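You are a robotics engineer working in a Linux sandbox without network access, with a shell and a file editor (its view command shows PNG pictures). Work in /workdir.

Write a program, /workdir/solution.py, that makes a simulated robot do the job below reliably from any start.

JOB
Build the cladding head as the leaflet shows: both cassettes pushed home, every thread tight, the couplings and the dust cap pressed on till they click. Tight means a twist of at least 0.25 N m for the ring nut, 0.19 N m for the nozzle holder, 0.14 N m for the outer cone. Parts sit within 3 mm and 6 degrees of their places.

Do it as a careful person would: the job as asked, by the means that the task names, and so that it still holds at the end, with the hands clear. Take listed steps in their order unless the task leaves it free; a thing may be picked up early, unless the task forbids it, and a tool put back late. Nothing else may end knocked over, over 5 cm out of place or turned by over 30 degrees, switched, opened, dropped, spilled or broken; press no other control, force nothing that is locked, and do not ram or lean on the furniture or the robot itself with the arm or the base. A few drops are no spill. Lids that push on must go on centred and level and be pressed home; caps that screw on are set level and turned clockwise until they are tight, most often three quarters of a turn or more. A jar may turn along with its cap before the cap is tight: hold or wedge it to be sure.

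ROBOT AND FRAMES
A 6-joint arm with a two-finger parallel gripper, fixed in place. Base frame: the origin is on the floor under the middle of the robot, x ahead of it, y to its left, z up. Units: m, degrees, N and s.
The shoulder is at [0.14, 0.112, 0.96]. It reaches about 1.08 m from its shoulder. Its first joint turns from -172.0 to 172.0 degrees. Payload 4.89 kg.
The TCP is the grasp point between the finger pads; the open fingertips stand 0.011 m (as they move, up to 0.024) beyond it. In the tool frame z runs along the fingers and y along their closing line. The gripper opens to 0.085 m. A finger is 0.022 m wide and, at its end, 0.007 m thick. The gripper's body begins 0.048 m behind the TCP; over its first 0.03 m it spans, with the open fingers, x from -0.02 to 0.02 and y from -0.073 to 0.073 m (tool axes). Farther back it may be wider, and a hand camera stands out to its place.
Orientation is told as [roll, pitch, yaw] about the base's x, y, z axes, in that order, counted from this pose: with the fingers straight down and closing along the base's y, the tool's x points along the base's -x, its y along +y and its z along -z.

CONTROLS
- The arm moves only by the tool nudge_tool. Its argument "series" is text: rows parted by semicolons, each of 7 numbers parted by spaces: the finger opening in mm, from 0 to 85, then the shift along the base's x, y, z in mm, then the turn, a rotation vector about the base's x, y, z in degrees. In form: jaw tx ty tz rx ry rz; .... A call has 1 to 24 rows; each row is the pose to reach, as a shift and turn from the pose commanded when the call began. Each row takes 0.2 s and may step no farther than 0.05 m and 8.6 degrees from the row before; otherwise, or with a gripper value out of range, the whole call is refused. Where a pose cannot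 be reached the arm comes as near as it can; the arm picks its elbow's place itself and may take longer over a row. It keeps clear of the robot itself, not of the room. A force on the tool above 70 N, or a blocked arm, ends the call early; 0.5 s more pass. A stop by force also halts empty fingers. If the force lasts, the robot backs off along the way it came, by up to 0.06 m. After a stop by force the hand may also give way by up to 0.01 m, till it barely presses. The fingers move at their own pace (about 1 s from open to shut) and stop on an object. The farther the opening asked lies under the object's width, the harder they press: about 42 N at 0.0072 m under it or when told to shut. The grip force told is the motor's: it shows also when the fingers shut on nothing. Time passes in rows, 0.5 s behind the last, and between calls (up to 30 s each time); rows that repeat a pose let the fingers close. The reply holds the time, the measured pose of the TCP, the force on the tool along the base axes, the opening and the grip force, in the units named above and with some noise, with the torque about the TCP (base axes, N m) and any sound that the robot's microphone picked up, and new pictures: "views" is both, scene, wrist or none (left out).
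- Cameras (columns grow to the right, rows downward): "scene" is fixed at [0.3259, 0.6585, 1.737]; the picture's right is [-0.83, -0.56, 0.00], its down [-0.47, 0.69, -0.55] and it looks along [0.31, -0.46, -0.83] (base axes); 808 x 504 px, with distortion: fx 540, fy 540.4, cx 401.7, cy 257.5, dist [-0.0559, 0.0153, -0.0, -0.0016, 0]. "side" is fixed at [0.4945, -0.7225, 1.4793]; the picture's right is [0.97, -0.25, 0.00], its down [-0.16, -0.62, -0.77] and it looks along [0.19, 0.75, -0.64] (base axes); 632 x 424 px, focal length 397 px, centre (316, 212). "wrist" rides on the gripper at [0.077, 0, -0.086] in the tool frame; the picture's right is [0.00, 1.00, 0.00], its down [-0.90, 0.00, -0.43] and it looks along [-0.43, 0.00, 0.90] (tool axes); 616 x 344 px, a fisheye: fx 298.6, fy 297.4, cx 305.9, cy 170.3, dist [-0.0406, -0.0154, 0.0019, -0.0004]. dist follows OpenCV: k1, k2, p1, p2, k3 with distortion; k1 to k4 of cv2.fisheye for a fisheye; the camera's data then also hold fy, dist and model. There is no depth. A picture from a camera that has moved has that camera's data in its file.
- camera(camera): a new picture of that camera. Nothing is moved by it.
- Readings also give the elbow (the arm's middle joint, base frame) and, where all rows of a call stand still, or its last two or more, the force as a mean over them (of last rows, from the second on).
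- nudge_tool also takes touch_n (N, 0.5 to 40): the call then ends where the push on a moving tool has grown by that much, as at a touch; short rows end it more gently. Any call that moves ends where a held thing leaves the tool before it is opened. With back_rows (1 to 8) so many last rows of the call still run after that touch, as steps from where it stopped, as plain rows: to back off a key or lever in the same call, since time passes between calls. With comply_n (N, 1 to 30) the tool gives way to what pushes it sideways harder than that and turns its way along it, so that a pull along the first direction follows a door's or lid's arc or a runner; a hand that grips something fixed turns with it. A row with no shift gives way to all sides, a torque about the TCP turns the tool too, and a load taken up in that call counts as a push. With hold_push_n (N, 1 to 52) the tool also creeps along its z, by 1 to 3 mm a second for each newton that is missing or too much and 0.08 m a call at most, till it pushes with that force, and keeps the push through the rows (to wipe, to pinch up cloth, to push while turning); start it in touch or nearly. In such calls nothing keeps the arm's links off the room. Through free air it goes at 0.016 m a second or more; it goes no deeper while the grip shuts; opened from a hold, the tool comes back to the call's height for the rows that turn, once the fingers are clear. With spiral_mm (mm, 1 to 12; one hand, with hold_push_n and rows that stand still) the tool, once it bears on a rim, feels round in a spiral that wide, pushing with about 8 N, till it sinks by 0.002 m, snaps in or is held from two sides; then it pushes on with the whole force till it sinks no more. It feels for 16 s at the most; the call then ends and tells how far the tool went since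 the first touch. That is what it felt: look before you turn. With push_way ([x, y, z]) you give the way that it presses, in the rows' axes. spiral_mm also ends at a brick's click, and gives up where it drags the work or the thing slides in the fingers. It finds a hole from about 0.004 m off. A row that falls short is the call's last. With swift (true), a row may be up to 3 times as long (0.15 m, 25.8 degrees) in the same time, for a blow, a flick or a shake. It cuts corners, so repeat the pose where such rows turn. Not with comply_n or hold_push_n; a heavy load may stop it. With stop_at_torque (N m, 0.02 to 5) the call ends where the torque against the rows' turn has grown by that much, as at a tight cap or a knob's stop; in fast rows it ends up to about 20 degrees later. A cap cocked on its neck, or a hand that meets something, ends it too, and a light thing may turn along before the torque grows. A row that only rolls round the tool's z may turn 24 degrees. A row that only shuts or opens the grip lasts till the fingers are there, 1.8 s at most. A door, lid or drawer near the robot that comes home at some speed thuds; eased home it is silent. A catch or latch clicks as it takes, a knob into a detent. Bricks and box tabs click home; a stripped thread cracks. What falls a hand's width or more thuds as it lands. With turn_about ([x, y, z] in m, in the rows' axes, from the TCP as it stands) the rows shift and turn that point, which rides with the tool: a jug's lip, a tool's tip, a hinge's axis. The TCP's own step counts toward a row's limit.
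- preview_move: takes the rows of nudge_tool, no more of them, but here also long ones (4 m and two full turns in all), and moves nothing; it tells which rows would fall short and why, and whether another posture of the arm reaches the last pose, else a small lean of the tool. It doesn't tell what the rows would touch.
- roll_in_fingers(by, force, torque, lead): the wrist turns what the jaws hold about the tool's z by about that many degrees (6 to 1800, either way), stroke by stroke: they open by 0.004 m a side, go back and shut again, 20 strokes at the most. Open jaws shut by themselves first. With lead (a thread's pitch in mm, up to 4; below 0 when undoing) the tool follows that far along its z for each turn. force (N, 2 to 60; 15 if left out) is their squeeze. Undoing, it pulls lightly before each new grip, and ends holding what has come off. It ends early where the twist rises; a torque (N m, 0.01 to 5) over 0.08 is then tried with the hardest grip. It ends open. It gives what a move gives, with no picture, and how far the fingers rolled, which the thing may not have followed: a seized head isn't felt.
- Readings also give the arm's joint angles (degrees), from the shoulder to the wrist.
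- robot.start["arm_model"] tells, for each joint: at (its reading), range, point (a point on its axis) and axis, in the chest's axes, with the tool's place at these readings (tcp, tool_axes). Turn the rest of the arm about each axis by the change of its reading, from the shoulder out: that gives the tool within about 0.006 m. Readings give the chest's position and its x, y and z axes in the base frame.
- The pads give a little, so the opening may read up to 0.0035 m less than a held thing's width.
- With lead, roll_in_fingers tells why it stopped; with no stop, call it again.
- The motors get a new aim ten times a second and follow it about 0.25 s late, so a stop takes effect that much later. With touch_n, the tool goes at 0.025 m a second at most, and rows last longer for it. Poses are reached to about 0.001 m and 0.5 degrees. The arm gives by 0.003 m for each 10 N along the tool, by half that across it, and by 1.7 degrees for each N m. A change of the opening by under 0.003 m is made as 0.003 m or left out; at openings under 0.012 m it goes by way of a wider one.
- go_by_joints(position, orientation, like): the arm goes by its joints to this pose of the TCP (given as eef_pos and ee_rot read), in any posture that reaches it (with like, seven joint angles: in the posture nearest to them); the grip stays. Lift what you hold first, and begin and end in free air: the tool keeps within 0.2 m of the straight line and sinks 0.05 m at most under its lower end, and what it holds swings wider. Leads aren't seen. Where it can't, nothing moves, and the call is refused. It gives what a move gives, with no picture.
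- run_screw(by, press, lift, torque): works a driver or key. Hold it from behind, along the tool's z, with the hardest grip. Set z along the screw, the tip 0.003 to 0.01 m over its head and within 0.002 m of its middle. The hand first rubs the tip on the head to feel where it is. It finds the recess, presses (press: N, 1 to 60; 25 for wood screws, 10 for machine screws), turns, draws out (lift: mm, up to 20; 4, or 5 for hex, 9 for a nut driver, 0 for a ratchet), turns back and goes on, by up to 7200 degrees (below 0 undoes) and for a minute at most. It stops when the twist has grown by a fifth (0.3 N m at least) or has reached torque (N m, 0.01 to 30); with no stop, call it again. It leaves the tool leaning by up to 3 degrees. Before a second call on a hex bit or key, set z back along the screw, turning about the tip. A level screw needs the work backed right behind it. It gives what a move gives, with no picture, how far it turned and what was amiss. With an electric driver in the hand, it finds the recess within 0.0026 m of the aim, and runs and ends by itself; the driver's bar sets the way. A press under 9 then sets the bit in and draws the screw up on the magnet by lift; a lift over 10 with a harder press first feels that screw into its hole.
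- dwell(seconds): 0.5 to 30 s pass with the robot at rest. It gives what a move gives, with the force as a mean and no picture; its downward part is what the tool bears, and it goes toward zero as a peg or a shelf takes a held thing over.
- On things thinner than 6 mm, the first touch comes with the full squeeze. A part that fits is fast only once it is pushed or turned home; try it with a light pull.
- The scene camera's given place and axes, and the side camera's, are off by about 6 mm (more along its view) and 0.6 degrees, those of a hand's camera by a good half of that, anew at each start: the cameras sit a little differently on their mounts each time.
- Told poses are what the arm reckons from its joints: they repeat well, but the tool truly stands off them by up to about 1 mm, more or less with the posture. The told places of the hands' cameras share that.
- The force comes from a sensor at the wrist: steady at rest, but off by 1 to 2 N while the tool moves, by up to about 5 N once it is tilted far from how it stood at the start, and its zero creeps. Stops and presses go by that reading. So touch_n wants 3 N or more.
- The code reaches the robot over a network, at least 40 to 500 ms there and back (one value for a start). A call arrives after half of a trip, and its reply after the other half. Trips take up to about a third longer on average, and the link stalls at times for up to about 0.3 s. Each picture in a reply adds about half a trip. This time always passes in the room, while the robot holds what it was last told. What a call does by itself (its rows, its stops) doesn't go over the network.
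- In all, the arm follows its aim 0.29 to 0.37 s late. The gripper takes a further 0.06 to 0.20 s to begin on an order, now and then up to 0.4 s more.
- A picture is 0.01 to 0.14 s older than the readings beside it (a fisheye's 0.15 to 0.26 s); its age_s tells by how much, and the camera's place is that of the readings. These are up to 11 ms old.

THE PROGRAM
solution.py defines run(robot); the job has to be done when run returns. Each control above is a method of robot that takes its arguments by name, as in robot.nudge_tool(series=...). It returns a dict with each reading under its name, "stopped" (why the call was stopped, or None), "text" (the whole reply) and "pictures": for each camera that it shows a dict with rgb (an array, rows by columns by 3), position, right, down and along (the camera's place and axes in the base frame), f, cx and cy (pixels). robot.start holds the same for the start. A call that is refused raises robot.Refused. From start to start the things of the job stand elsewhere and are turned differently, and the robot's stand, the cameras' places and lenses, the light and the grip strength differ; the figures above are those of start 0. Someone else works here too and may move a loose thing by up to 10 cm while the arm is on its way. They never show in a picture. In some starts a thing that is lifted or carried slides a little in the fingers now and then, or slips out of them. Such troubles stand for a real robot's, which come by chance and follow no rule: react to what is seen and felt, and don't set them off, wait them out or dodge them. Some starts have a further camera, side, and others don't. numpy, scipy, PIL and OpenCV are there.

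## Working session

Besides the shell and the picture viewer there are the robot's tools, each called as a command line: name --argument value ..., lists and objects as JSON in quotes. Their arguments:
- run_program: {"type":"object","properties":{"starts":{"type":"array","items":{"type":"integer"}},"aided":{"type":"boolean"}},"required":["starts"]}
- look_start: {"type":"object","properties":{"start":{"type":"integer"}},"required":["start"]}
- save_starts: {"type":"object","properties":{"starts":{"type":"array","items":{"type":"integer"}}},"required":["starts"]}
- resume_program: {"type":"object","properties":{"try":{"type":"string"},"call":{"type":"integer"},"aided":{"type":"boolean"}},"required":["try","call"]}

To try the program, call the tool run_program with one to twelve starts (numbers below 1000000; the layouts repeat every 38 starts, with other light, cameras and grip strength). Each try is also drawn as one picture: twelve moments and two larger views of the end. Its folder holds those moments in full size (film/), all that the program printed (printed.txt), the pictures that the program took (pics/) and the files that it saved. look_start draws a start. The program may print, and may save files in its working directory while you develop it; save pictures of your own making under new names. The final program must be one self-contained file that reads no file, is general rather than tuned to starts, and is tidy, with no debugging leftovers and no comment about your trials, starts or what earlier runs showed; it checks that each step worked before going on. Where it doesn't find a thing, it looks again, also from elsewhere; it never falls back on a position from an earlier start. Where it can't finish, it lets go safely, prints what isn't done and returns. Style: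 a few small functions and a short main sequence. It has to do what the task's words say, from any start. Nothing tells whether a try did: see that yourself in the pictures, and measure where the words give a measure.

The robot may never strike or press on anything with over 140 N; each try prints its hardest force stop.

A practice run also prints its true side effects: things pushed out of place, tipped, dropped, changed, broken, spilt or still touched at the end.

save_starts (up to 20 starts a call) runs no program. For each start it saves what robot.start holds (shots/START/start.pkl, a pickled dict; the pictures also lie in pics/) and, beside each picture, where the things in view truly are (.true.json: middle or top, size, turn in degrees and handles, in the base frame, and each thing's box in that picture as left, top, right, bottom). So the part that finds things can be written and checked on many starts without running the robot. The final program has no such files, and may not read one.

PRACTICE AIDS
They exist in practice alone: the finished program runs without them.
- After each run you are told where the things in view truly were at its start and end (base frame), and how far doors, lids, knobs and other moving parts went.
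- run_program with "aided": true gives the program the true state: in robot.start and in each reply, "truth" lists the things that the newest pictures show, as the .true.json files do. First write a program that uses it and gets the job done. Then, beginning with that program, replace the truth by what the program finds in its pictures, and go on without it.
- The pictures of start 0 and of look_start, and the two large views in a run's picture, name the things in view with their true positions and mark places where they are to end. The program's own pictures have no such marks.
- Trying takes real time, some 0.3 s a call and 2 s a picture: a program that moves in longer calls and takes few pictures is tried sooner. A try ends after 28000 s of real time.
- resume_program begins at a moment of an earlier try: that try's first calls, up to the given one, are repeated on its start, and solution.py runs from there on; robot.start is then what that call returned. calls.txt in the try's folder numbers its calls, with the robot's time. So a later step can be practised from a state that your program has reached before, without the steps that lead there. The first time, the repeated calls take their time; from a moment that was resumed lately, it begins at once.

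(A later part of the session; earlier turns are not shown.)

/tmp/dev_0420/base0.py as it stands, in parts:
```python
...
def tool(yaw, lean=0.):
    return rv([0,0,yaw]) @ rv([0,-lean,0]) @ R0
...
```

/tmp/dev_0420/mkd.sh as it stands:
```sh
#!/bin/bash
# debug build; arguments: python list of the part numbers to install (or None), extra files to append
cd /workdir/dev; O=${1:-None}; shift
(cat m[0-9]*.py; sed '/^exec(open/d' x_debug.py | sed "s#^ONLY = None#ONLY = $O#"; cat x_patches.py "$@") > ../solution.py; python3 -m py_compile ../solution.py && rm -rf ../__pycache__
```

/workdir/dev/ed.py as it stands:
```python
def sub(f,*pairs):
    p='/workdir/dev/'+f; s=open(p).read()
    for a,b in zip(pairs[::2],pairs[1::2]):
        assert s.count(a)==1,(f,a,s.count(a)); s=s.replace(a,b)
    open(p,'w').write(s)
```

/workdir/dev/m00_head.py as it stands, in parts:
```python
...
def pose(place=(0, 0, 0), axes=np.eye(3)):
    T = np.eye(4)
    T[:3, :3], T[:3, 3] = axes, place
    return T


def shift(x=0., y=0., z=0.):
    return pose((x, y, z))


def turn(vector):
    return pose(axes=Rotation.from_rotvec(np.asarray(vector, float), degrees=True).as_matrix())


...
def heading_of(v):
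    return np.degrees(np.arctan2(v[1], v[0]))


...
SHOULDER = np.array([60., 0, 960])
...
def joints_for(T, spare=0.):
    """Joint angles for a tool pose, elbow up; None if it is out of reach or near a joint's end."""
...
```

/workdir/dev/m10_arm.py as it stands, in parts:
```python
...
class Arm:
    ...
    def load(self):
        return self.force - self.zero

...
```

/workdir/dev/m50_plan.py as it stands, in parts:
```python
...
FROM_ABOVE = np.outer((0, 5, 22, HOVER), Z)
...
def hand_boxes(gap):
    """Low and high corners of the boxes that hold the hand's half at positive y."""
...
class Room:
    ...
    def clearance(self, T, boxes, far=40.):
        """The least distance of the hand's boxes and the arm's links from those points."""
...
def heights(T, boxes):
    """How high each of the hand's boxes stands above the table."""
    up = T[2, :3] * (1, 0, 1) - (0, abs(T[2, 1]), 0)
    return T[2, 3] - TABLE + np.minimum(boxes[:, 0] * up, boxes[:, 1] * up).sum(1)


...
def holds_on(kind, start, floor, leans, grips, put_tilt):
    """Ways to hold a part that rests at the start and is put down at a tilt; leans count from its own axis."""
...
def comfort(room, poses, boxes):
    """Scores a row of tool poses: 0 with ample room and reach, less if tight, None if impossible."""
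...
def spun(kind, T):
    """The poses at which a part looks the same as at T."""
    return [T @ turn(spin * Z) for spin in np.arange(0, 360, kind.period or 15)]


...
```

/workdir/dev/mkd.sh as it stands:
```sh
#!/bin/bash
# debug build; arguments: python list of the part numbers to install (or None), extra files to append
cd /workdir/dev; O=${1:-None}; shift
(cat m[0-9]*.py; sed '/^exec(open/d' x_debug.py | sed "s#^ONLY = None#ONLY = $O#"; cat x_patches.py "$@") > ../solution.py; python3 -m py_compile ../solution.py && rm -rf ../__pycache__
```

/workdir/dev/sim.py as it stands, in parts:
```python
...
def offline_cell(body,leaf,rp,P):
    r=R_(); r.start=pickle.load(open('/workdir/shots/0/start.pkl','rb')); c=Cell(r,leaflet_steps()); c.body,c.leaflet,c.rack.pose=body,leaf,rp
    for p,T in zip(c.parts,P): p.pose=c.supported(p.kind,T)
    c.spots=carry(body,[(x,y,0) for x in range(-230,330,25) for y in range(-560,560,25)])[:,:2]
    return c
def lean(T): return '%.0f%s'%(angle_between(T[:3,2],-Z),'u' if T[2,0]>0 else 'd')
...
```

View /workdir/runs/024_start37/pics/000_scene.png

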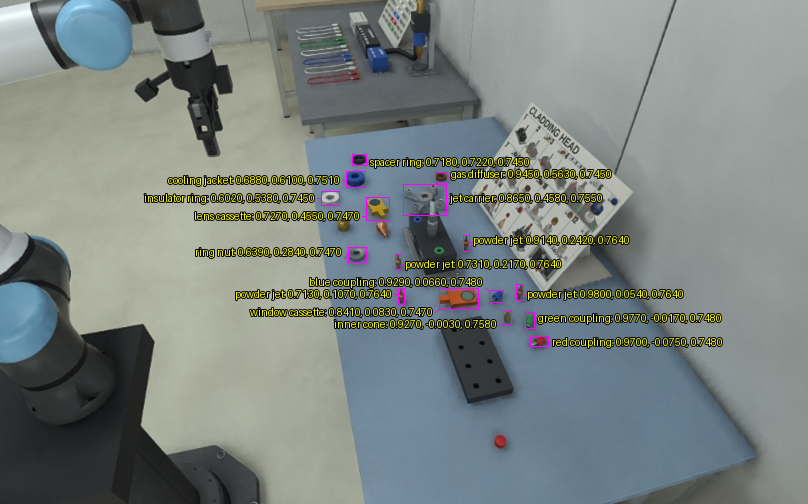

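```bash
cd /workdir; cat > /tmp/t37b.py <<'E'
exec(open('/workdir/dev/sim.py').read())
c=offline_cell(*pickle.load(open('/tmp/found37.pkl','rb')))
d=c.parts[9]
for fitted in (0,5,8,9):
    room=c.room(d,fitted=c.parts[:fitted])
    best=[]
    for lean_ in range(20,66,5):
        for h in range(-90,91,5):
            for flip in (0,180):
                holds=[x for x in holds_on(d.kind,d.pose,(Z,1.5),[lean_],d.kind.grips,0)]
                if not holds: continue
                hold=max(holds,key=score_of)
                T=pose(d.pose[:3,3])@turn((heading_of(d.pose[:3,3]-SHOULDER)+h)*Z)@hold.tool@turn(flip*Z)
                q=joints_for(T,-12); qh=joints_for(shift(z=50)@T,-12)
                if q is None: continue
                b=hand_boxes(50)
                best.append((lean_,h,flip,lean(T),np.round(q),None if qh is None else round(qh[2]),round(room.clearance(T,b),1),comfort(room,[pose(o)@T for o in FROM_ABOVE],b),np.round(heights(T,b).min(),1)))
    print('fitted',fitted)
    for b in best:
        if b[6]>0: print(*b)
E
OMP_NUM_THREADS=1 python3 /tmp/t37b.py | head -120
```

```text
fitted 0
35 -5 0 35u [ 25.  91.   6. 132.  88. 178.] 10 14.9 None 3.6
35 -5 180 35d [ 25.  91.   6. 132.  88.  -2.] 10 14.9 None 3.6
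35 0 0 35u [ 24.  90.   8. 133.  85. 173.] 11 3.5 None 3.6
35 0 180 35d [ 24.  90.   8. 133.  85.  -7.] 11 3.5 None 3.6
40 -20 0 40u [  27.   90.   11.  139.  100. -168.] 14 19.0 None 3.5
40 -20 180 40d [ 27.  90.  11. 139. 100.  12.] 14 19.0 None 3.5
40 -15 0 40u [  27.   88.   16.  143.   96. -173.] 18 20.8 None 3.5
40 -15 180 40d [ 27.  88.  16. 143.  96.   7.] 18 10.8 None 3.5
40 -10 0 40u [  26.   86.   19.  145.   92. -178.] 21 21.7 None 3.5
40 -10 180 40d [ 26.  86.  19. 145.  92.   2.] 21 5.0 -0.7328895984430761 3.5
40 -5 0 40u [ 25.  85.  21. 146.  88. 178.] 23 12.4 None 3.5
40 -5 180 40d [ 25.  85.  21. 146.  88.  -2.] 23 5.1 -0.6330294697733164 3.5
45 -25 0 45u [  29.   90.   14.  147.  105. -165.] 18 10.3 None 3.3
45 -25 180 45d [ 29.  90.  14. 147. 105.  15.] 18 10.3 None 3.3
45 -20 0 45u [  28.   87.   20.  151.  101. -169.] 23 14.0 None 3.3
45 -20 180 45d [ 28.  87.  20. 151. 101.  11.] 23 14.0 -0.6730654843284453 3.3
45 -15 0 45u [  27.   85.   23.  154.   97. -173.] 26 9.8 None 3.3
45 -15 180 45d [ 27.  85.  23. 154.  97.   7.] 26 7.8 -0.4733025687059721 3.3
45 -10 0 45u [  26.   84.   26.  155.   92. -178.] 28 8.7 None 3.3
45 -5 0 45u [ 25.  84.  27. 156.  88. 178.] 30 8.4 None 3.3
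50 -30 0 50u [  30.   93.   11.  150.  111. -161.] 17 3.1 None 3.1
50 -30 180 50d [ 30.  93.  11. 150. 111.  19.] 17 3.1 None 3.1
50 -25 0 50u [  29.   89.   19.  156.  106. -166.] 23 6.0 -0.9877230571389073 3.1
50 -25 180 50d [ 29.  89.  19. 156. 106.  14.] 23 6.0 -0.7152285758213386 3.1
fitted 5
35 -5 0 35u [ 25.  91.   6. 132.  88. 178.] 10 14.9 None 3.6
35 -5 180 35d [ 25.  91.   6. 132.  88.  -2.] 10 14.9 None 3.6
35 0 0 35u [ 24.  90.   8. 133.  85. 173.] 11 3.5 None 3.6
35 0 180 35d [ 24.  90.   8. 133.  85.  -7.] 11 3.5 None 3.6
40 -20 0 40u [  27.   90.   11.  139.  100. -168.] 14 18.0 None 3.5
40 -20 180 40d [ 27.  90.  11. 139. 100.  12.] 14 18.0 None 3.5
40 -15 0 40u [  27.   88.   16.  143.   96. -173.] 18 10.4 None 3.5
40 -15 180 40d [ 27.  88.  16. 143.  96.   7.] 18 10.4 None 3.5
40 -10 0 40u [  26.   86.   19.  145.   92. -178.] 21 5.2 None 3.5
40 -10 180 40d [ 26.  86.  19. 145.  92.   2.] 21 5.0 -0.7328895984430761 3.5
40 -5 0 40u [ 25.  85.  21. 146.  88. 178.] 23 3.0 None 3.5
40 -5 180 40d [ 25.  85.  21. 146.  88.  -2.] 23 3.0 -0.6330294697733164 3.5
45 -25 0 45u [  29.   90.   14.  147.  105. -165.] 18 10.3 None 3.3
45 -25 180 45d [ 29.  90.  14. 147. 105.  15.] 18 10.3 None 3.3
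45 -20 0 45u [  28.   87.   20.  151.  101. -169.] 23 5.8 None 3.3
45 -20 180 45d [ 28.  87.  20. 151. 101.  11.] 23 5.8 -0.6730654843284453 3.3
50 -30 0 50u [  30.   93.   11.  150.  111. -161.] 17 3.1 None 3.1
50 -30 180 50d [ 30.  93.  11. 150. 111.  19.] 17 3.1 None 3.1
50 -25 0 50u [  29.   89.   19.  156.  106. -166.] 23 6.0 -0.9877230571389073 3.1
50 -25 180 50d [ 29.  89.  19. 156. 106.  14.] 23 6.0 -0.7152285758213386 3.1
fitted 8
35 -5 0 35u [ 25.  91.   6. 132.  88. 178.] 10 14.9 None 3.6
35 -5 180 35d [ 25.  91.   6. 132.  88.  -2.] 10 14.9 None 3.6
35 0 0 35u [ 24.  90.   8. 133.  85. 173.] 11 3.5 None 3.6
35 0 180 35d [ 24.  90.   8. 133.  85.  -7.] 11 3.5 None 3.6
40 -20 0 40u [  27.   90.   11.  139.  100. -168.] 14 18.0 None 3.5
40 -20 180 40d [ 27.  90.  11. 139. 100.  12.] 14 18.0 None 3.5
40 -15 0 40u [  27.   88.   16.  143.   96. -173.] 18 10.4 None 3.5
40 -15 180 40d [ 27.  88.  16. 143.  96.   7.] 18 10.4 None 3.5
40 -10 0 40u [  26.   86.   19.  145.   92. -178.] 21 5.2 None 3.5
40 -10 180 40d [ 26.  86.  19. 145.  92.   2.] 21 5.0 -0.7328895984430761 3.5
40 -5 0 40u [ 25.  85.  21. 146.  88. 178.] 23 3.0 None 3.5
40 -5 180 40d [ 25.  85.  21. 146.  88.  -2.] 23 3.0 -0.6330294697733164 3.5
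45 -25 0 45u [  29.   90.   14.  147.  105. -165.] 18 10.3 None 3.3
45 -25 180 45d [ 29.  90.  14. 147. 105.  15.] 18 10.3 None 3.3
45 -20 0 45u [  28.   87.   20.  151.  101. -169.] 23 5.8 None 3.3
45 -20 180 45d [ 28.  87.  20. 151. 101.  11.] 23 5.8 -0.6730654843284453 3.3
50 -30 0 50u [  30.   93.   11.  150.  111. -161.] 17 3.1 None 3.1
50 -30 180 50d [ 30.  93.  11. 150. 111.  19.] 17 3.1 None 3.1
50 -25 0 50u [  29.   89.   19.  156.  106. -166.] 23 6.0 -0.9877230571389073 3.1
50 -25 180 50d [ 29.  89.  19. 156. 106.  14.] 23 6.0 -0.7152285758213386 3.1
fitted 9
40 -20 0 40u [  27.   90.   11.  139.  100. -168.] 14 9.5 None 3.5
40 -20 180 40d [ 27.  90.  11. 139. 100.  12.] 14 9.5 None 3.5
45 -25 0 45u [  29.   90.   14.  147.  105. -165.] 18 16.8 None 3.3
45 -25 180 45d [ 29.  90.  14. 147. 105.  15.] 18 16.8 None 3.3
45 -20 0 45u [  28.   87.   20.  151.  101. -169.] 23 1.7 None 3.3
45 -20 180 45d [ 28.  87.  20. 151. 101.  11.] 23 1.7 -2.082277180266015 3.3
50 -30 0 50u [  30.   93.   11.  150.  111. -161.] 17 20.1 None 3.1
50 -30 180 50d [ 30.  93.  11. 150. 111.  19.] 17 20.1 None 3.1
50 -25 0 50u [  29.   89.   19.  156.  106. -166.] 23 7.3 -0.9877230571389073 3.1
50 -25 180 50d [ 29.  89.  19. 156. 106.  14.] 23 7.3 -0.7152285758213386 3.1
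55 -30 0 55u [  31.   93.   13.  158.  113. -163.] 20 14.8 None 3.0
55 -30 180 55d [ 31.  93.  13. 158. 113.  17.] 20 14.8 None -1.0
```

```bash
cd /workdir/dev; cat > /tmp/e.py <<'E'
exec(open('/workdir/dev/ed.py').read())
sub('m50_plan.py','''    """The poses at which a part looks the same as at T."""
    return [T @ turn(spin * Z) for spin in np.arange(0, 360, kind.period or 15)]''','''    """The poses at which a part looks the same as at T; more of them far out, where few can be reached."""
    step = kind.period or (15 if norm(T[:2, 3] - SHOULDER[:2]) < 980 else 3)
    return [T @ turn(spin * Z) for spin in np.arange(0, 360, step)]''')
E
python3 /tmp/e.py; cd /workdir; OMP_NUM_THREADS=1 python3 dev/sim.py 37
```

```text
37 28s STAGE red 1.0 10d/10d | STAGE blue 1.1 0d/0d | gas -1.4 45d/45d | STAGE outer 1.1 0d/0u | STAGE outer -0.6 50d/60u
```

```bash
cd /workdir; dev/mkd.sh None
```

```text
(no output)
```

run_program --starts '[37,36,30,2,3,5]'

```text
start 37: the program ran to its end; ended at 1345 s after 388 calls; force stops 0; side effects: none; picture: runs/025_start37/film.png
truly, at the start (base frame, m): lens cassette middle [0.727, 0.455, 0.747], turned 9.0 degrees; window cassette middle [0.841, 0.083, 0.747], turned -96.0 degrees; insulator ring middle [0.602, 0.538, 0.745], turned -173.0 degrees; cooling jacket middle [0.688, 0.61, 0.751], turned 106.0 degrees; spacer ring middle [0.718, 0.722, 0.745], turned -77.0 degrees; jet carrier middle [0.865, 0.458, 0.755], turned -180.0 degrees; gas diffuser middle [0.945, 0.563, 0.745], turned -25.0 degrees; inner cone middle [0.927, -0.003, 0.758], turned -47.0 degrees; powder jet middle [0.731, 0.217, 0.764], turned -42.0 degrees; powder jet middle [0.914, 0.242, 0.764], turned 10.0 degrees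; powder jet middle [0.713, 0.107, 0.764], turned 131.0 degrees; powder jet middle [0.98, 0.054, 0.764], turned -142.0 degrees; blue coupling middle [0.929, 0.066, 0.748], turned -151.0 degrees; red coupling middle [0.97, -0.075, 0.748], turned -171.0 degrees; green coupling middle [0.977, -0.017, 0.748], turned 54.0 degrees; ring nut middle [0.639, 0.284, 0.747], turned -148.0 degrees
truly, at the end (base frame, m): lens cassette middle [0.802, 0.25, 0.765], turned -90.0 degrees; window cassette middle [0.802, 0.25, 0.789], turned -90.0 degrees; insulator ring middle [0.825, 0.25, 0.811], turned 127.0 degrees; cooling jacket middle [0.825, 0.25, 0.827], turned 91.0 degrees; spacer ring middle [0.825, 0.25, 0.843], turned -107.0 degrees; jet carrier middle [0.825, 0.25, 0.863], turned 180.0 degrees; gas diffuser middle [0.824, 0.25, 0.877], turned -19.0 degrees; inner cone middle [0.825, 0.25, 0.936], turned -33.0 degrees; powder jet middle [0.86, 0.284, 0.883], turned 138.0 degrees; powder jet middle [0.86, 0.215, 0.883], turned 161.0 degrees; powder jet middle [0.791, 0.215, 0.883], turned 175.0 degrees; powder jet middle [0.79, 0.285, 0.883], turned 174.0 degrees; blue coupling middle [0.805, 0.312, 0.813], turned 72.0 degrees; red coupling middle [0.845, 0.312, 0.813], turned -175.0 degrees; green coupling middle [0.826, 0.188, 0.813], turned -59.0 degrees; ring nut middle [0.825, 0.25, 0.889], turned -169.0 degrees
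The cladding head is built.
calls 388 clock 1345 real 582 cpu 86

start 36: the program ran to its end; ended at 1475 s after 413 calls; force stops 0; side effects: none; picture: runs/025_start36/film.png
truly, at the start (base frame, m): lens cassette middle [0.845, 0.293, 0.747], turned -121.0 degrees; window cassette middle [0.867, -0.023, 0.747], turned 177.0 degrees; insulator ring middle [0.524, 0.506, 0.745], turned -142.0 degrees; cooling jacket middle [0.886, 0.57, 0.751], turned 76.0 degrees; spacer ring middle [0.641, 0.396, 0.745], turned -150.0 degrees; jet carrier middle [0.646, 0.586, 0.755], turned 113.0 degrees; gas diffuser middle [0.775, 0.481, 0.745], turned -50.0 degrees; inner cone middle [0.636, -0.082, 0.758], turned 47.0 degrees; powder jet middle [0.564, -0.067, 0.764], turned -55.0 degrees; powder jet middle [0.87, 0.208, 0.764], turned 26.0 degrees; powder jet middle [0.807, -0.067, 0.747], turned -87.0 degrees; powder jet middle [0.626, -0.017, 0.764], turned 117.0 degrees; blue coupling middle [0.8, -0.002, 0.748], turned 47.0 degrees; red coupling middle [0.59, 0.038, 0.748], turned 158.0 degrees; green coupling middle [0.79, 0.151, 0.75], turned -40.0 degrees; ring nut middle [0.571, 0.398, 0.747], turned -177.0 degrees
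truly, at the end (base frame, m): lens cassette middle [0.702, 0.25, 0.765], turned -90.0 degrees; window cassette middle [0.702, 0.25, 0.789], turned -89.0 degrees; insulator ring middle [0.725, 0.25, 0.811], turned 173.0 degrees; cooling jacket middle [0.725, 0.25, 0.827], turned 67.0 degrees; spacer ring middle [0.725, 0.25, 0.843], turned -165.0 degrees; jet carrier middle [0.725, 0.25, 0.863], turned 90.0 degrees; gas diffuser middle [0.726, 0.25, 0.877], turned -65.0 degrees; inner cone middle [0.725, 0.25, 0.936], turned 57.0 degrees; powder jet middle [0.76, 0.215, 0.883], turned -71.0 degrees; powder jet middle [0.69, 0.285, 0.883], turned -66.0 degrees; powder jet middle [0.691, 0.216, 0.883], turned -99.0 degrees; powder jet middle [0.76, 0.285, 0.883], turned 164.0 degrees; blue coupling middle [0.705, 0.312, 0.813], turned 169.0 degrees; red coupling middle [0.745, 0.312, 0.813], turned 175.0 degrees; green coupling middle [0.725, 0.188, 0.813], turned -54.0 degrees; ring nut middle [0.725, 0.25, 0.889], turned 142.0 degrees
  trouble at 51: the window cassette slipped out
  trouble at 193: the cooling jacket did not come along
The cladding head is built.
calls 413 clock 1475 real 612 cpu 73

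start 30: the program ran to its end; ended at 1532 s after 423 calls; force stops 0; side effects: none; picture: runs/025_start30/film.png
truly, at the start (base frame, m): lens cassette middle [0.652, 0.621, 0.747], turned -77.0 degrees; window cassette middle [0.619, -0.009, 0.747], turned 55.0 degrees; insulator ring middle [0.626, 0.534, 0.745], turned -68.0 degrees; cooling jacket middle [0.669, 0.094, 0.751], turned -25.0 degrees; spacer ring middle [0.689, 0.392, 0.745], turned 172.0 degrees; jet carrier middle [0.882, 0.491, 0.755], turned 50.0 degrees; gas diffuser middle [0.784, 0.359, 0.745], turned -90.0 degrees; inner cone middle [0.883, -0.205, 0.758], turned -161.0 degrees; powder jet middle [0.857, -0.198, 0.747], turned 139.0 degrees; powder jet middle [0.67, 0.183, 0.764], turned 175.0 degrees; powder jet middle [0.739, -0.037, 0.764], turned -66.0 degrees; powder jet middle [0.613, -0.264, 0.764], turned -126.0 degrees; blue coupling middle [0.947, -0.087, 0.748], turned -2.0 degrees; red coupling middle [0.815, -0.355, 0.748], turned 68.0 degrees; green coupling middle [0.75, 0.022, 0.748], turned -23.0 degrees; ring nut middle [0.517, 0.297, 0.747], turned -10.0 degrees
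truly, at the end (base frame, m): lens cassette middle [0.752, 0.15, 0.765], turned -90.0 degrees; window cassette middle [0.751, 0.151, 0.789], turned -90.0 degrees; insulator ring middle [0.775, 0.15, 0.811], turned -83.0 degrees; cooling jacket middle [0.775, 0.15, 0.827], turned -50.0 degrees; spacer ring middle [0.775, 0.15, 0.843], turned 158.0 degrees; jet carrier middle [0.775, 0.15, 0.863], turned 0.0 degrees; gas diffuser middle [0.775, 0.15, 0.877], turned -105.0 degrees; inner cone middle [0.775, 0.15, 0.936], turned -117.0 degrees; powder jet middle [0.741, 0.116, 0.883], turned 66.0 degrees; powder jet middle [0.74, 0.185, 0.883], turned 130.0 degrees; powder jet middle [0.81, 0.185, 0.883], turned -8.0 degrees; powder jet middle [0.81, 0.116, 0.883], turned -123.0 degrees; blue coupling middle [0.755, 0.212, 0.813], turned 11.0 degrees; red coupling middle [0.795, 0.212, 0.813], turned -52.0 degrees; green coupling middle [0.775, 0.088, 0.813], turned -114.0 degrees; ring nut middle [0.775, 0.15, 0.889], turned -46.0 degrees
  trouble at 81: the red coupling slipped out
The cladding head is built.
calls 423 clock 1532 real 633 cpu 68

start 2: the program ran to its end; ended at 1412 s after 434 calls; force stops 0; side effects: none; picture: runs/025_start2/film.png
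truly, at the start (base frame, m): lens cassette middle [0.827, -0.305, 0.747], turned 153.0 degrees; window cassette middle [0.45, -0.342, 0.747], turned -80.0 degrees; insulator ring middle [0.485, -0.183, 0.745], turned -132.0 degrees; cooling jacket middle [0.646, -0.109, 0.751], turned -37.0 degrees; spacer ring middle [0.876, 0.043, 0.745], turned -67.0 degrees; jet carrier middle [0.939, -0.167, 0.755], turned 149.0 degrees; gas diffuser middle [0.699, -0.429, 0.745], turned -63.0 degrees; inner cone middle [0.513, -0.481, 0.758], turned 167.0 degrees; powder jet middle [0.611, -0.204, 0.764], turned -178.0 degrees; powder jet middle [0.65, -0.483, 0.764], turned 60.0 degrees; powder jet middle [0.402, -0.721, 0.764], turned 123.0 degrees; powder jet middle [0.565, -0.66, 0.764], turned -18.0 degrees; blue coupling middle [0.537, -0.701, 0.748], turned 34.0 degrees; red coupling middle [0.239, -0.448, 0.748], turned -30.0 degrees; green coupling middle [0.6, -0.462, 0.748], turned 38.0 degrees; ring nut middle [0.797, -0.087, 0.747], turned -61.0 degrees
truly, at the end (base frame, m): lens cassette middle [0.637, -0.284, 0.765], turned -135.0 degrees; window cassette middle [0.638, -0.284, 0.789], turned -135.0 degrees; insulator ring middle [0.654, -0.3, 0.811], turned -129.0 degrees; cooling jacket middle [0.654, -0.3, 0.827], turned -53.0 degrees; spacer ring middle [0.654, -0.301, 0.843], turned -112.0 degrees; jet carrier middle [0.654, -0.301, 0.863], turned -135.0 degrees; gas diffuser middle [0.654, -0.301, 0.877], turned -78.0 degrees; powder jet middle [0.655, -0.35, 0.883], turned 16.0 degrees; powder jet middle [0.704, -0.301, 0.883], turned 105.0 degrees; powder jet middle [0.654, -0.252, 0.883], turned 97.0 degrees; powder jet middle [0.605, -0.301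, 0.883], turned 38.0 degrees; blue coupling middle [0.684, -0.242, 0.813], turned 58.0 degrees; red coupling middle [0.712, -0.271, 0.813], turned -63.0 degrees; green coupling middle [0.611, -0.345, 0.813], turned -67.0 degrees; ring nut middle [0.654, -0.301, 0.889], turned -113.0 degrees; nozzle holder middle [0.654, -0.301, 0.912], turned 68.0 degrees
  trouble at 107: the red coupling doesn't go on
  trouble at 398: the powder jet did not come along
The cladding head is built.
calls 434 clock 1412 real 597 cpu 67

start 3: the program ran to its end; ended at 1523 s after 424 calls; force stops 0; side effects: none; picture: runs/025_start3/film.png
truly, at the start (base frame, m): lens cassette middle [0.648, -0.197, 0.747], turned 4.0 degrees; window cassette middle [0.484, -0.483, 0.747], turned 55.0 degrees; insulator ring middle [0.355, -0.336, 0.745], turned -127.0 degrees; cooling jacket middle [0.41, -0.244, 0.751], turned 37.0 degrees; spacer ring middle [0.524, -0.364, 0.745], turned 115.0 degrees; jet carrier middle [0.684, -0.396, 0.755], turned -87.0 degrees; gas diffuser middle [0.533, -0.214, 0.745], turned -50.0 degrees; inner cone middle [0.253, -0.816, 0.758], turned -146.0 degrees; powder jet middle [0.397, -0.715, 0.764], turned 114.0 degrees; powder jet middle [0.221, -0.886, 0.764], turned 59.0 degrees; powder jet middle [0.29, -0.533, 0.764], turned 68.0 degrees; powder jet middle [0.118, -0.654, 0.764], turned 140.0 degrees; blue coupling middle [0.25, -0.572, 0.748], turned 143.0 degrees; red coupling middle [-0.004, -0.694, 0.748], turned -149.0 degrees; green coupling middle [0.266, -0.864, 0.748], turned -112.0 degrees; ring nut middle [0.189, -0.47, 0.747], turned -159.0 degrees
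truly, at the end (base frame, m): lens cassette middle [0.355, -0.567, 0.765], turned -135.0 degrees; window cassette middle [0.354, -0.567, 0.789], turned -135.0 degrees; insulator ring middle [0.371, -0.583, 0.811], turned -143.0 degrees; cooling jacket middle [0.371, -0.583, 0.827], turned 22.0 degrees; spacer ring middle [0.371, -0.584, 0.843], turned 85.0 degrees; jet carrier middle [0.371, -0.583, 0.863], turned -45.0 degrees; gas diffuser middle [0.371, -0.584, 0.877], turned -80.0 degrees; inner cone middle [0.371, -0.584, 0.936], turned -122.0 degrees; powder jet middle [0.371, -0.534, 0.883], turned 68.0 degrees; powder jet middle [0.322, -0.584, 0.883], turned 147.0 degrees; powder jet middle [0.42, -0.583, 0.883], turned 158.0 degrees; powder jet middle [0.371, -0.633, 0.883], turned 141.0 degrees; blue coupling middle [0.401, -0.525, 0.812], turned 106.0 degrees; red coupling middle [0.429, -0.554, 0.813], turned 6.0 degrees; green coupling middle [0.327, -0.627, 0.813], turned -113.0 degrees; ring nut middle [0.371, -0.583, 0.889], turned -167.0 degrees
  trouble at 53: the window cassette slipped out
  trouble at 65: the window cassette slipped out
  trouble at 89: the window cassette slipped out
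The cladding head is built.
calls 424 clock 1523 real 649 cpu 96

start 5: the program ran to its end; ended at 1350 s after 395 calls; force stops 0; side effects: none; picture: runs/025_start5/film.png
truly, at the start (base frame, m): lens cassette middle [0.768, 0.435, 0.747], turned 66.0 degrees; window cassette middle [0.937, 0.223, 0.747], turned -162.0 degrees; insulator ring middle [0.722, 0.347, 0.745], turned 89.0 degrees; cooling jacket middle [0.692, 0.256, 0.751], turned 140.0 degrees; spacer ring middle [0.707, 0.7, 0.745], turned 171.0 degrees; jet carrier middle [0.869, 0.598, 0.755], turned -160.0 degrees; gas diffuser middle [0.729, 0.598, 0.745], turned -129.0 degrees; inner cone middle [0.694, 0.008, 0.758], turned 54.0 degrees; powder jet middle [0.964, 0.117, 0.764], turned -67.0 degrees; powder jet middle [0.827, 0.067, 0.764], turned -120.0 degrees; powder jet middle [0.922, -0.018, 0.764], turned 171.0 degrees; powder jet middle [0.727, -0.037, 0.764], turned 158.0 degrees; blue coupling middle [0.707, 0.057, 0.748], turned -158.0 degrees; red coupling middle [0.775, 0.08, 0.748], turned -31.0 degrees; green coupling middle [0.94, -0.189, 0.748], turned 58.0 degrees; ring nut middle [0.887, 0.11, 0.747], turned -163.0 degrees
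truly, at the end (base frame, m): lens cassette middle [0.801, 0.25, 0.765], turned -90.0 degrees; window cassette middle [0.802, 0.25, 0.789], turned -90.0 degrees; insulator ring middle [0.825, 0.25, 0.811], turned -62.0 degrees; cooling jacket middle [0.825, 0.251, 0.827], turned 100.0 degrees; spacer ring middle [0.825, 0.251, 0.843], turned 141.0 degrees; jet carrier middle [0.825, 0.25, 0.863], turned -180.0 degrees; gas diffuser middle [0.824, 0.25, 0.877], turned -144.0 degrees; inner cone middle [0.825, 0.25, 0.936], turned 69.0 degrees; powder jet middle [0.86, 0.215, 0.883], turned 9.0 degrees; powder jet middle [0.86, 0.285, 0.883], turned -75.0 degrees; powder jet middle [0.79, 0.285, 0.883], turned 144.0 degrees; powder jet middle [0.79, 0.215, 0.883], turned -129.0 degrees; blue coupling middle [0.805, 0.312, 0.813], turned -153.0 degrees; red coupling middle [0.845, 0.313, 0.813], turned 108.0 degrees; green coupling middle [0.825, 0.188, 0.812], turned -50.0 degrees; ring nut middle [0.825, 0.25, 0.889], turned -155.0 degrees
  trouble at 21: the arm was stopped on its way
  trouble at 281: the powder jet slipped out
  trouble at 292: the outer cone did not come along
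The cladding head is built.
calls 395 clock 1350 real 560 cpu 70
```

```bash
cd /workdir/runs; show(){ awk -v a=$2 -v b=$3 '{ if (match($0,/\[[0-9]+\] (nudge|roll_)/)) { s=substr($0,RSTART+1); n=s+0 } if (n>=a && n<=b) print substr($0,1,230) }' $1/trace.txt; }; echo 5; show 025_start5 16 25; echo; show 025_start5 272 300; echo 36;  show 025_start36 186 200
```

```text
5
       [16] nudge  p [691.7 256.  782.9] gap 70.5/70.0 g 0 F [-0.4  0.5  0.5] 
       [17] nudge touch_n=6 p [692.2 256.  761.7] gap 70.5/70.0 g 0 F [-0.5  0.1  0.3] 
       [18] nudge  p [692.1 256.  761.9] gap 55.7/0.00 g 27 F [-0.5  0.4  0.1] 
       [19] nudge  p [693.  255.5 770.9] gap 55.7/0.00 g 27 F [ 0.   0.3 -1.9] 
       [20] nudge  p [692.4 255.7 812.4] gap 55.7/0.00 g 27 F [-0.6 -0.2 -1.1] 
      ![21] nudge  p [721.4 190.5 822.2] gap 20.3/0.00 g 2 F [-0.3  0.6  0. ] stopped in row 4: the held thing left the tool; the commanded pose is now the measured one
  TROUBLE Trouble('the arm was stopped on its way')
       [22] nudge  p [ 635.2 -234.6  811.8] gap 0.0/0.00 g 22 F [-0.5 -0.1  0.1] 
  LOST cooling jacket recover
       [23] nudge  p [ 635.2 -234.6  811.9] gap 63.3/63.0 g 0 F [-0.5  0.1  0.4] 
       [24] nudge  p [ 637.1 -182.3  924.1] gap 85.1/85.0 g 0 F [ 0.1  0.3 -0.4] 
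       [25] nudge  p [ 587.  -214.8  925.4] gap 85.1/85.0 g 0 F [-0.1  0.2  0.1] 

      ![272] nudge touch_n=4 p [825.5 249.9 949.8] gap 16.0/0.00 g 27 F [0.4 0.4 0.6] stopped in row 7: touch
   left 0.2 [ 0.09  0.36  0.16  0.1  -0.11  0.02]
       [273] nudge  p [825.5 249.9 949.8] gap 22.8/23.0 g 0 F [-0.1  0.3  0.4] 
       [274] nudge  p [825.3 249.8 989.8] gap 22.8/23.0 g 0 F [ 0.2  0.  -0.6] 
  seated inner cone -1.11 score 0.99
== 13 outer cone call 274 t 961
 PLAN 1.1s powder jet SET_ASIDE (635 365 763.7 t0 h-148) -0.93 1.25 0d 0u w 14 open 28 from (727 -38 763.8 t0 h0)
       [275] nudge  p [727.9 -37.3 829.9] gap 28.9/28.2 g 0 F [0.2 0.1 0. ] 
  confirm powder jet [ 0.54  0.29 -0.  ] [ 0. -0. -0.] match 0.74 like 0.76
       [276] nudge  p [727.7 -37.  800.1] gap 28.9/28.2 g 0 F [0.3 0.  0.1] 
       [277] nudge touch_n=6 p [727.5 -38.2 780.1] gap 28.9/28.2 g 0 F [ 0.1 -0.2  0.6] 
       [278] nudge  p [727.5 -38.2 780.2] gap 14.1/0.00 g 28 F [ 0.3 -0.4  0.6] 
       [279] nudge  p [727.9 -36.9 787.3] gap 14.1/0.00 g 28 F [ 0.3  0.3 -1. ] 
       [280] nudge  p [728.2 -37.3 830.2] gap 14.1/0.00 g 28 F [ 0.1  0.1 -0.6] 
      ![281] nudge  p [693.5 242.  840. ] gap 0.0/0.00 g 23 F [ 0.4  0.2 -0.3] stopped in row 16: the held thing left the tool; the commanded pose is now the measured one
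  TROUBLE Trouble('the powder jet slipped out')
  LOST powder jet recover
       [282] nudge  p [693.2 242.3 840.2] gap 20.7/21.2 g 0 F [0.3 0.1 0. ] 
       [283] nudge  p [659.1 281.3 924.7] gap 85.1/85.0 g 0 F [ 0.5  0.1 -0.6] 
       [284] nudge  p [644.7 223.7 924.6] gap 85.1/85.0 g 0 F [ 0.2  0.1 -0.1] 
       [285] nudge  p [695.2 189.7 925.6] gap 85.1/85.0 g 0 F [-0.4  0.6 -0.4] 
  STOCK of 3 views rack (825 -80 750.0 t0 h0)
  SEARCHED powder jet (707 198 763.8 t0 h0)
 PLAN 0.8s outer cone SET_ASIDE (660 65 761.1 t12 h-174) -0.33 0.17 45d 53u w 30 open 44 from (713 -81 751.6 t110 h8)
       [286] nudge  p [732.1  16.2 881.3] gap 44.5/44.0 g 0 F [0.9 0.6 1.1] 
       [287] nudge  p [718.2 -80.5 815.7] gap 44.5/44.0 g 0 F [1.2 0.2 1.6] 
  confirm outer cone [-1.38  0.47  0.  ] [ 0.  -0.  -0.1] match 0.67 like 0.78
       [288] nudge  p [716.4 -79.8 786.7] gap 44.5/44.0 g 0 F [1.1 0.8 2.1] 
       [289] nudge touch_n=6 p [717.5 -79.3 766.8] gap 44.5/44.0 g 0 F [1.2 0.4 1.6] 
       [290] nudge  p [717.4 -79.8 766.8] gap 30.0/0.00 g 28 F [1.2 0.4 1.7] 
       [291] nudge  p [716.8 -80.7 774.3] gap 30.0/0.00 g 28 F [0.7 0.6 0.7] 
      ![292] nudge  p [716.9 -80.6 816. ] gap 0.0/0.00 g 9 F [0.9 0.4 1.2] stopped in row 3: the held thing left the tool; the commanded pose is now the measured one
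  TROUBLE Trouble('the outer cone did not come along')
  LOST outer cone recover
       [293] nudge  p [717.  -80.6 816.2] gap 36.9/37.0 g 0 F [1.1 0.5 1. ] 
       [294] nudge  p [698.9 -30.6 924.9] gap 85.1/85.0 g 0 F [ 0.1 -0.1 -0.1] 
       [295] nudge  p [659.1 -75.1 925. ] gap 85.1/85.0 g 0 F [0.6 0.6 0.2] 
       [296] nudge  p [ 687.8 -127.2  924.5] gap 85.1/85.0 g 0 F [ 0.   0.2 -0.1] 
  STOCK of 3 views rack (826 -80 750.0 t0 h0)
  SEARCHED outer cone (693 -80 751.6 t110 h-11)
 PLAN 0.3s outer cone SET_ASIDE (660 65 761.1 t12 h6) -0.33 0.17 50u 48d w 30 open 44 from (693 -80 751.6 t110 h-11)
       [297] nudge  p [698.6 -81.1 815.4] gap 44.1/44.0 g 0 F [ 1.7 -0.1  1.8] 
  confirm outer cone [-0.63  0.4   0.  ] [-0.   -0.    0.22] match 0.80 like 0.84
       [298] nudge  p [699.3 -81.4 785.7] gap 44.1/44.0 g 0 F [1.6 0.5 2.3] 
       [299] nudge touch_n=6 p [699.6 -80.9 765.5] gap 43.5/44.0 g 0 F [2.  0.5 2. ] 
       [300] nudge  p [699.7 -80.7 765.5] gap 29.6/0.00 g 27 F [1.7 0.4 2. ] 
36
       [186] nudge  p [728.6 249.2 950.1] gap 59.7/59.0 g 0 F [ 0.9 -1.9  0.3] 
  seated insulator ring 0.39 score 1.29
== 6 cooling jacket call 186 t 496
 PLAN 1.1s cooling jacket seat 0.37 0.37 35u 35u w 56 open 70 from (886 570 751.0 t0 h1)
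       [187] nudge  p [874.6 485.  961.2] gap 70.3/70.0 g 0 F [0.3 0.1 0. ] 
       [188] nudge  p [881.3 570.1 814.3] gap 70.3/70.0 g 0 F [0.1 0.2 0.2] 
  confirm cooling jacket [-0.06 -0.62 -0.  ] [ 0. -0.  0.] match 0.92 like 0.86
       [189] nudge  p [881.4 568.7 785.3] gap 70.3/70.0 g 0 F [ 0.7 -0.3 -0.1] 
       [190] nudge touch_n=6 p [881.  568.6 764.4] gap 70.3/70.0 g 0 F [ 0.6 -0.3  0.1] 
       [191] nudge  p [880.7 569.1 764.5] gap 55.5/0.00 g 41 F [ 0.3 -0.6 -0.3] 
       [192] nudge  p [881.3 569.9 772.2] gap 55.5/0.00 g 42 F [ 0.   0.5 -1.7] 
      ![193] nudge  p [881.1 569.4 814.6] gap 35.7/0.00 g 1 F [ 0.4  0.3 -0.4] stopped in row 3: the held thing left the tool; the commanded pose is now the measured one
  TROUBLE Trouble('the cooling jacket did not come along')
       [194] nudge  p [ 815.7  364.6 1050. ] gap 0.0/0.00 g 35 F [-0.2 -0.6 -0.1] 
       [195] nudge  p [540.2 164.3 814.4] gap 0.0/0.00 g 34 F [ 1.1 -0.8  0.5] 
       [196] nudge  p [540.3 164.3 814.7] gap 0.0/0.00 g 34 F [ 1.3 -0.8  0.8] 
  LOST cooling jacket recover
       [197] nudge  p [540.3 164.3 814.6] gap 62.7/63.0 g 0 F [ 1.2 -0.6  0.6] 
       [198] nudge  p [502.3 205.6 924.5] gap 84.7/85.0 g 0 F [ 0.6 -0.5  0.3] 
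       [199] nudge  p [486.  148.1 925.5] gap 84.7/85.0 g 0 F [ 0.2 -0.4  0. ] 
       [200] nudge  p [535.1 113.5 924.4] gap 84.7/85.0 g 0 F [ 0.6 -0.4  0.1] 
  STOCK of 3 views rack (723 -60 750.0 t0 h1)
  SEARCHED cooling jacket None
```

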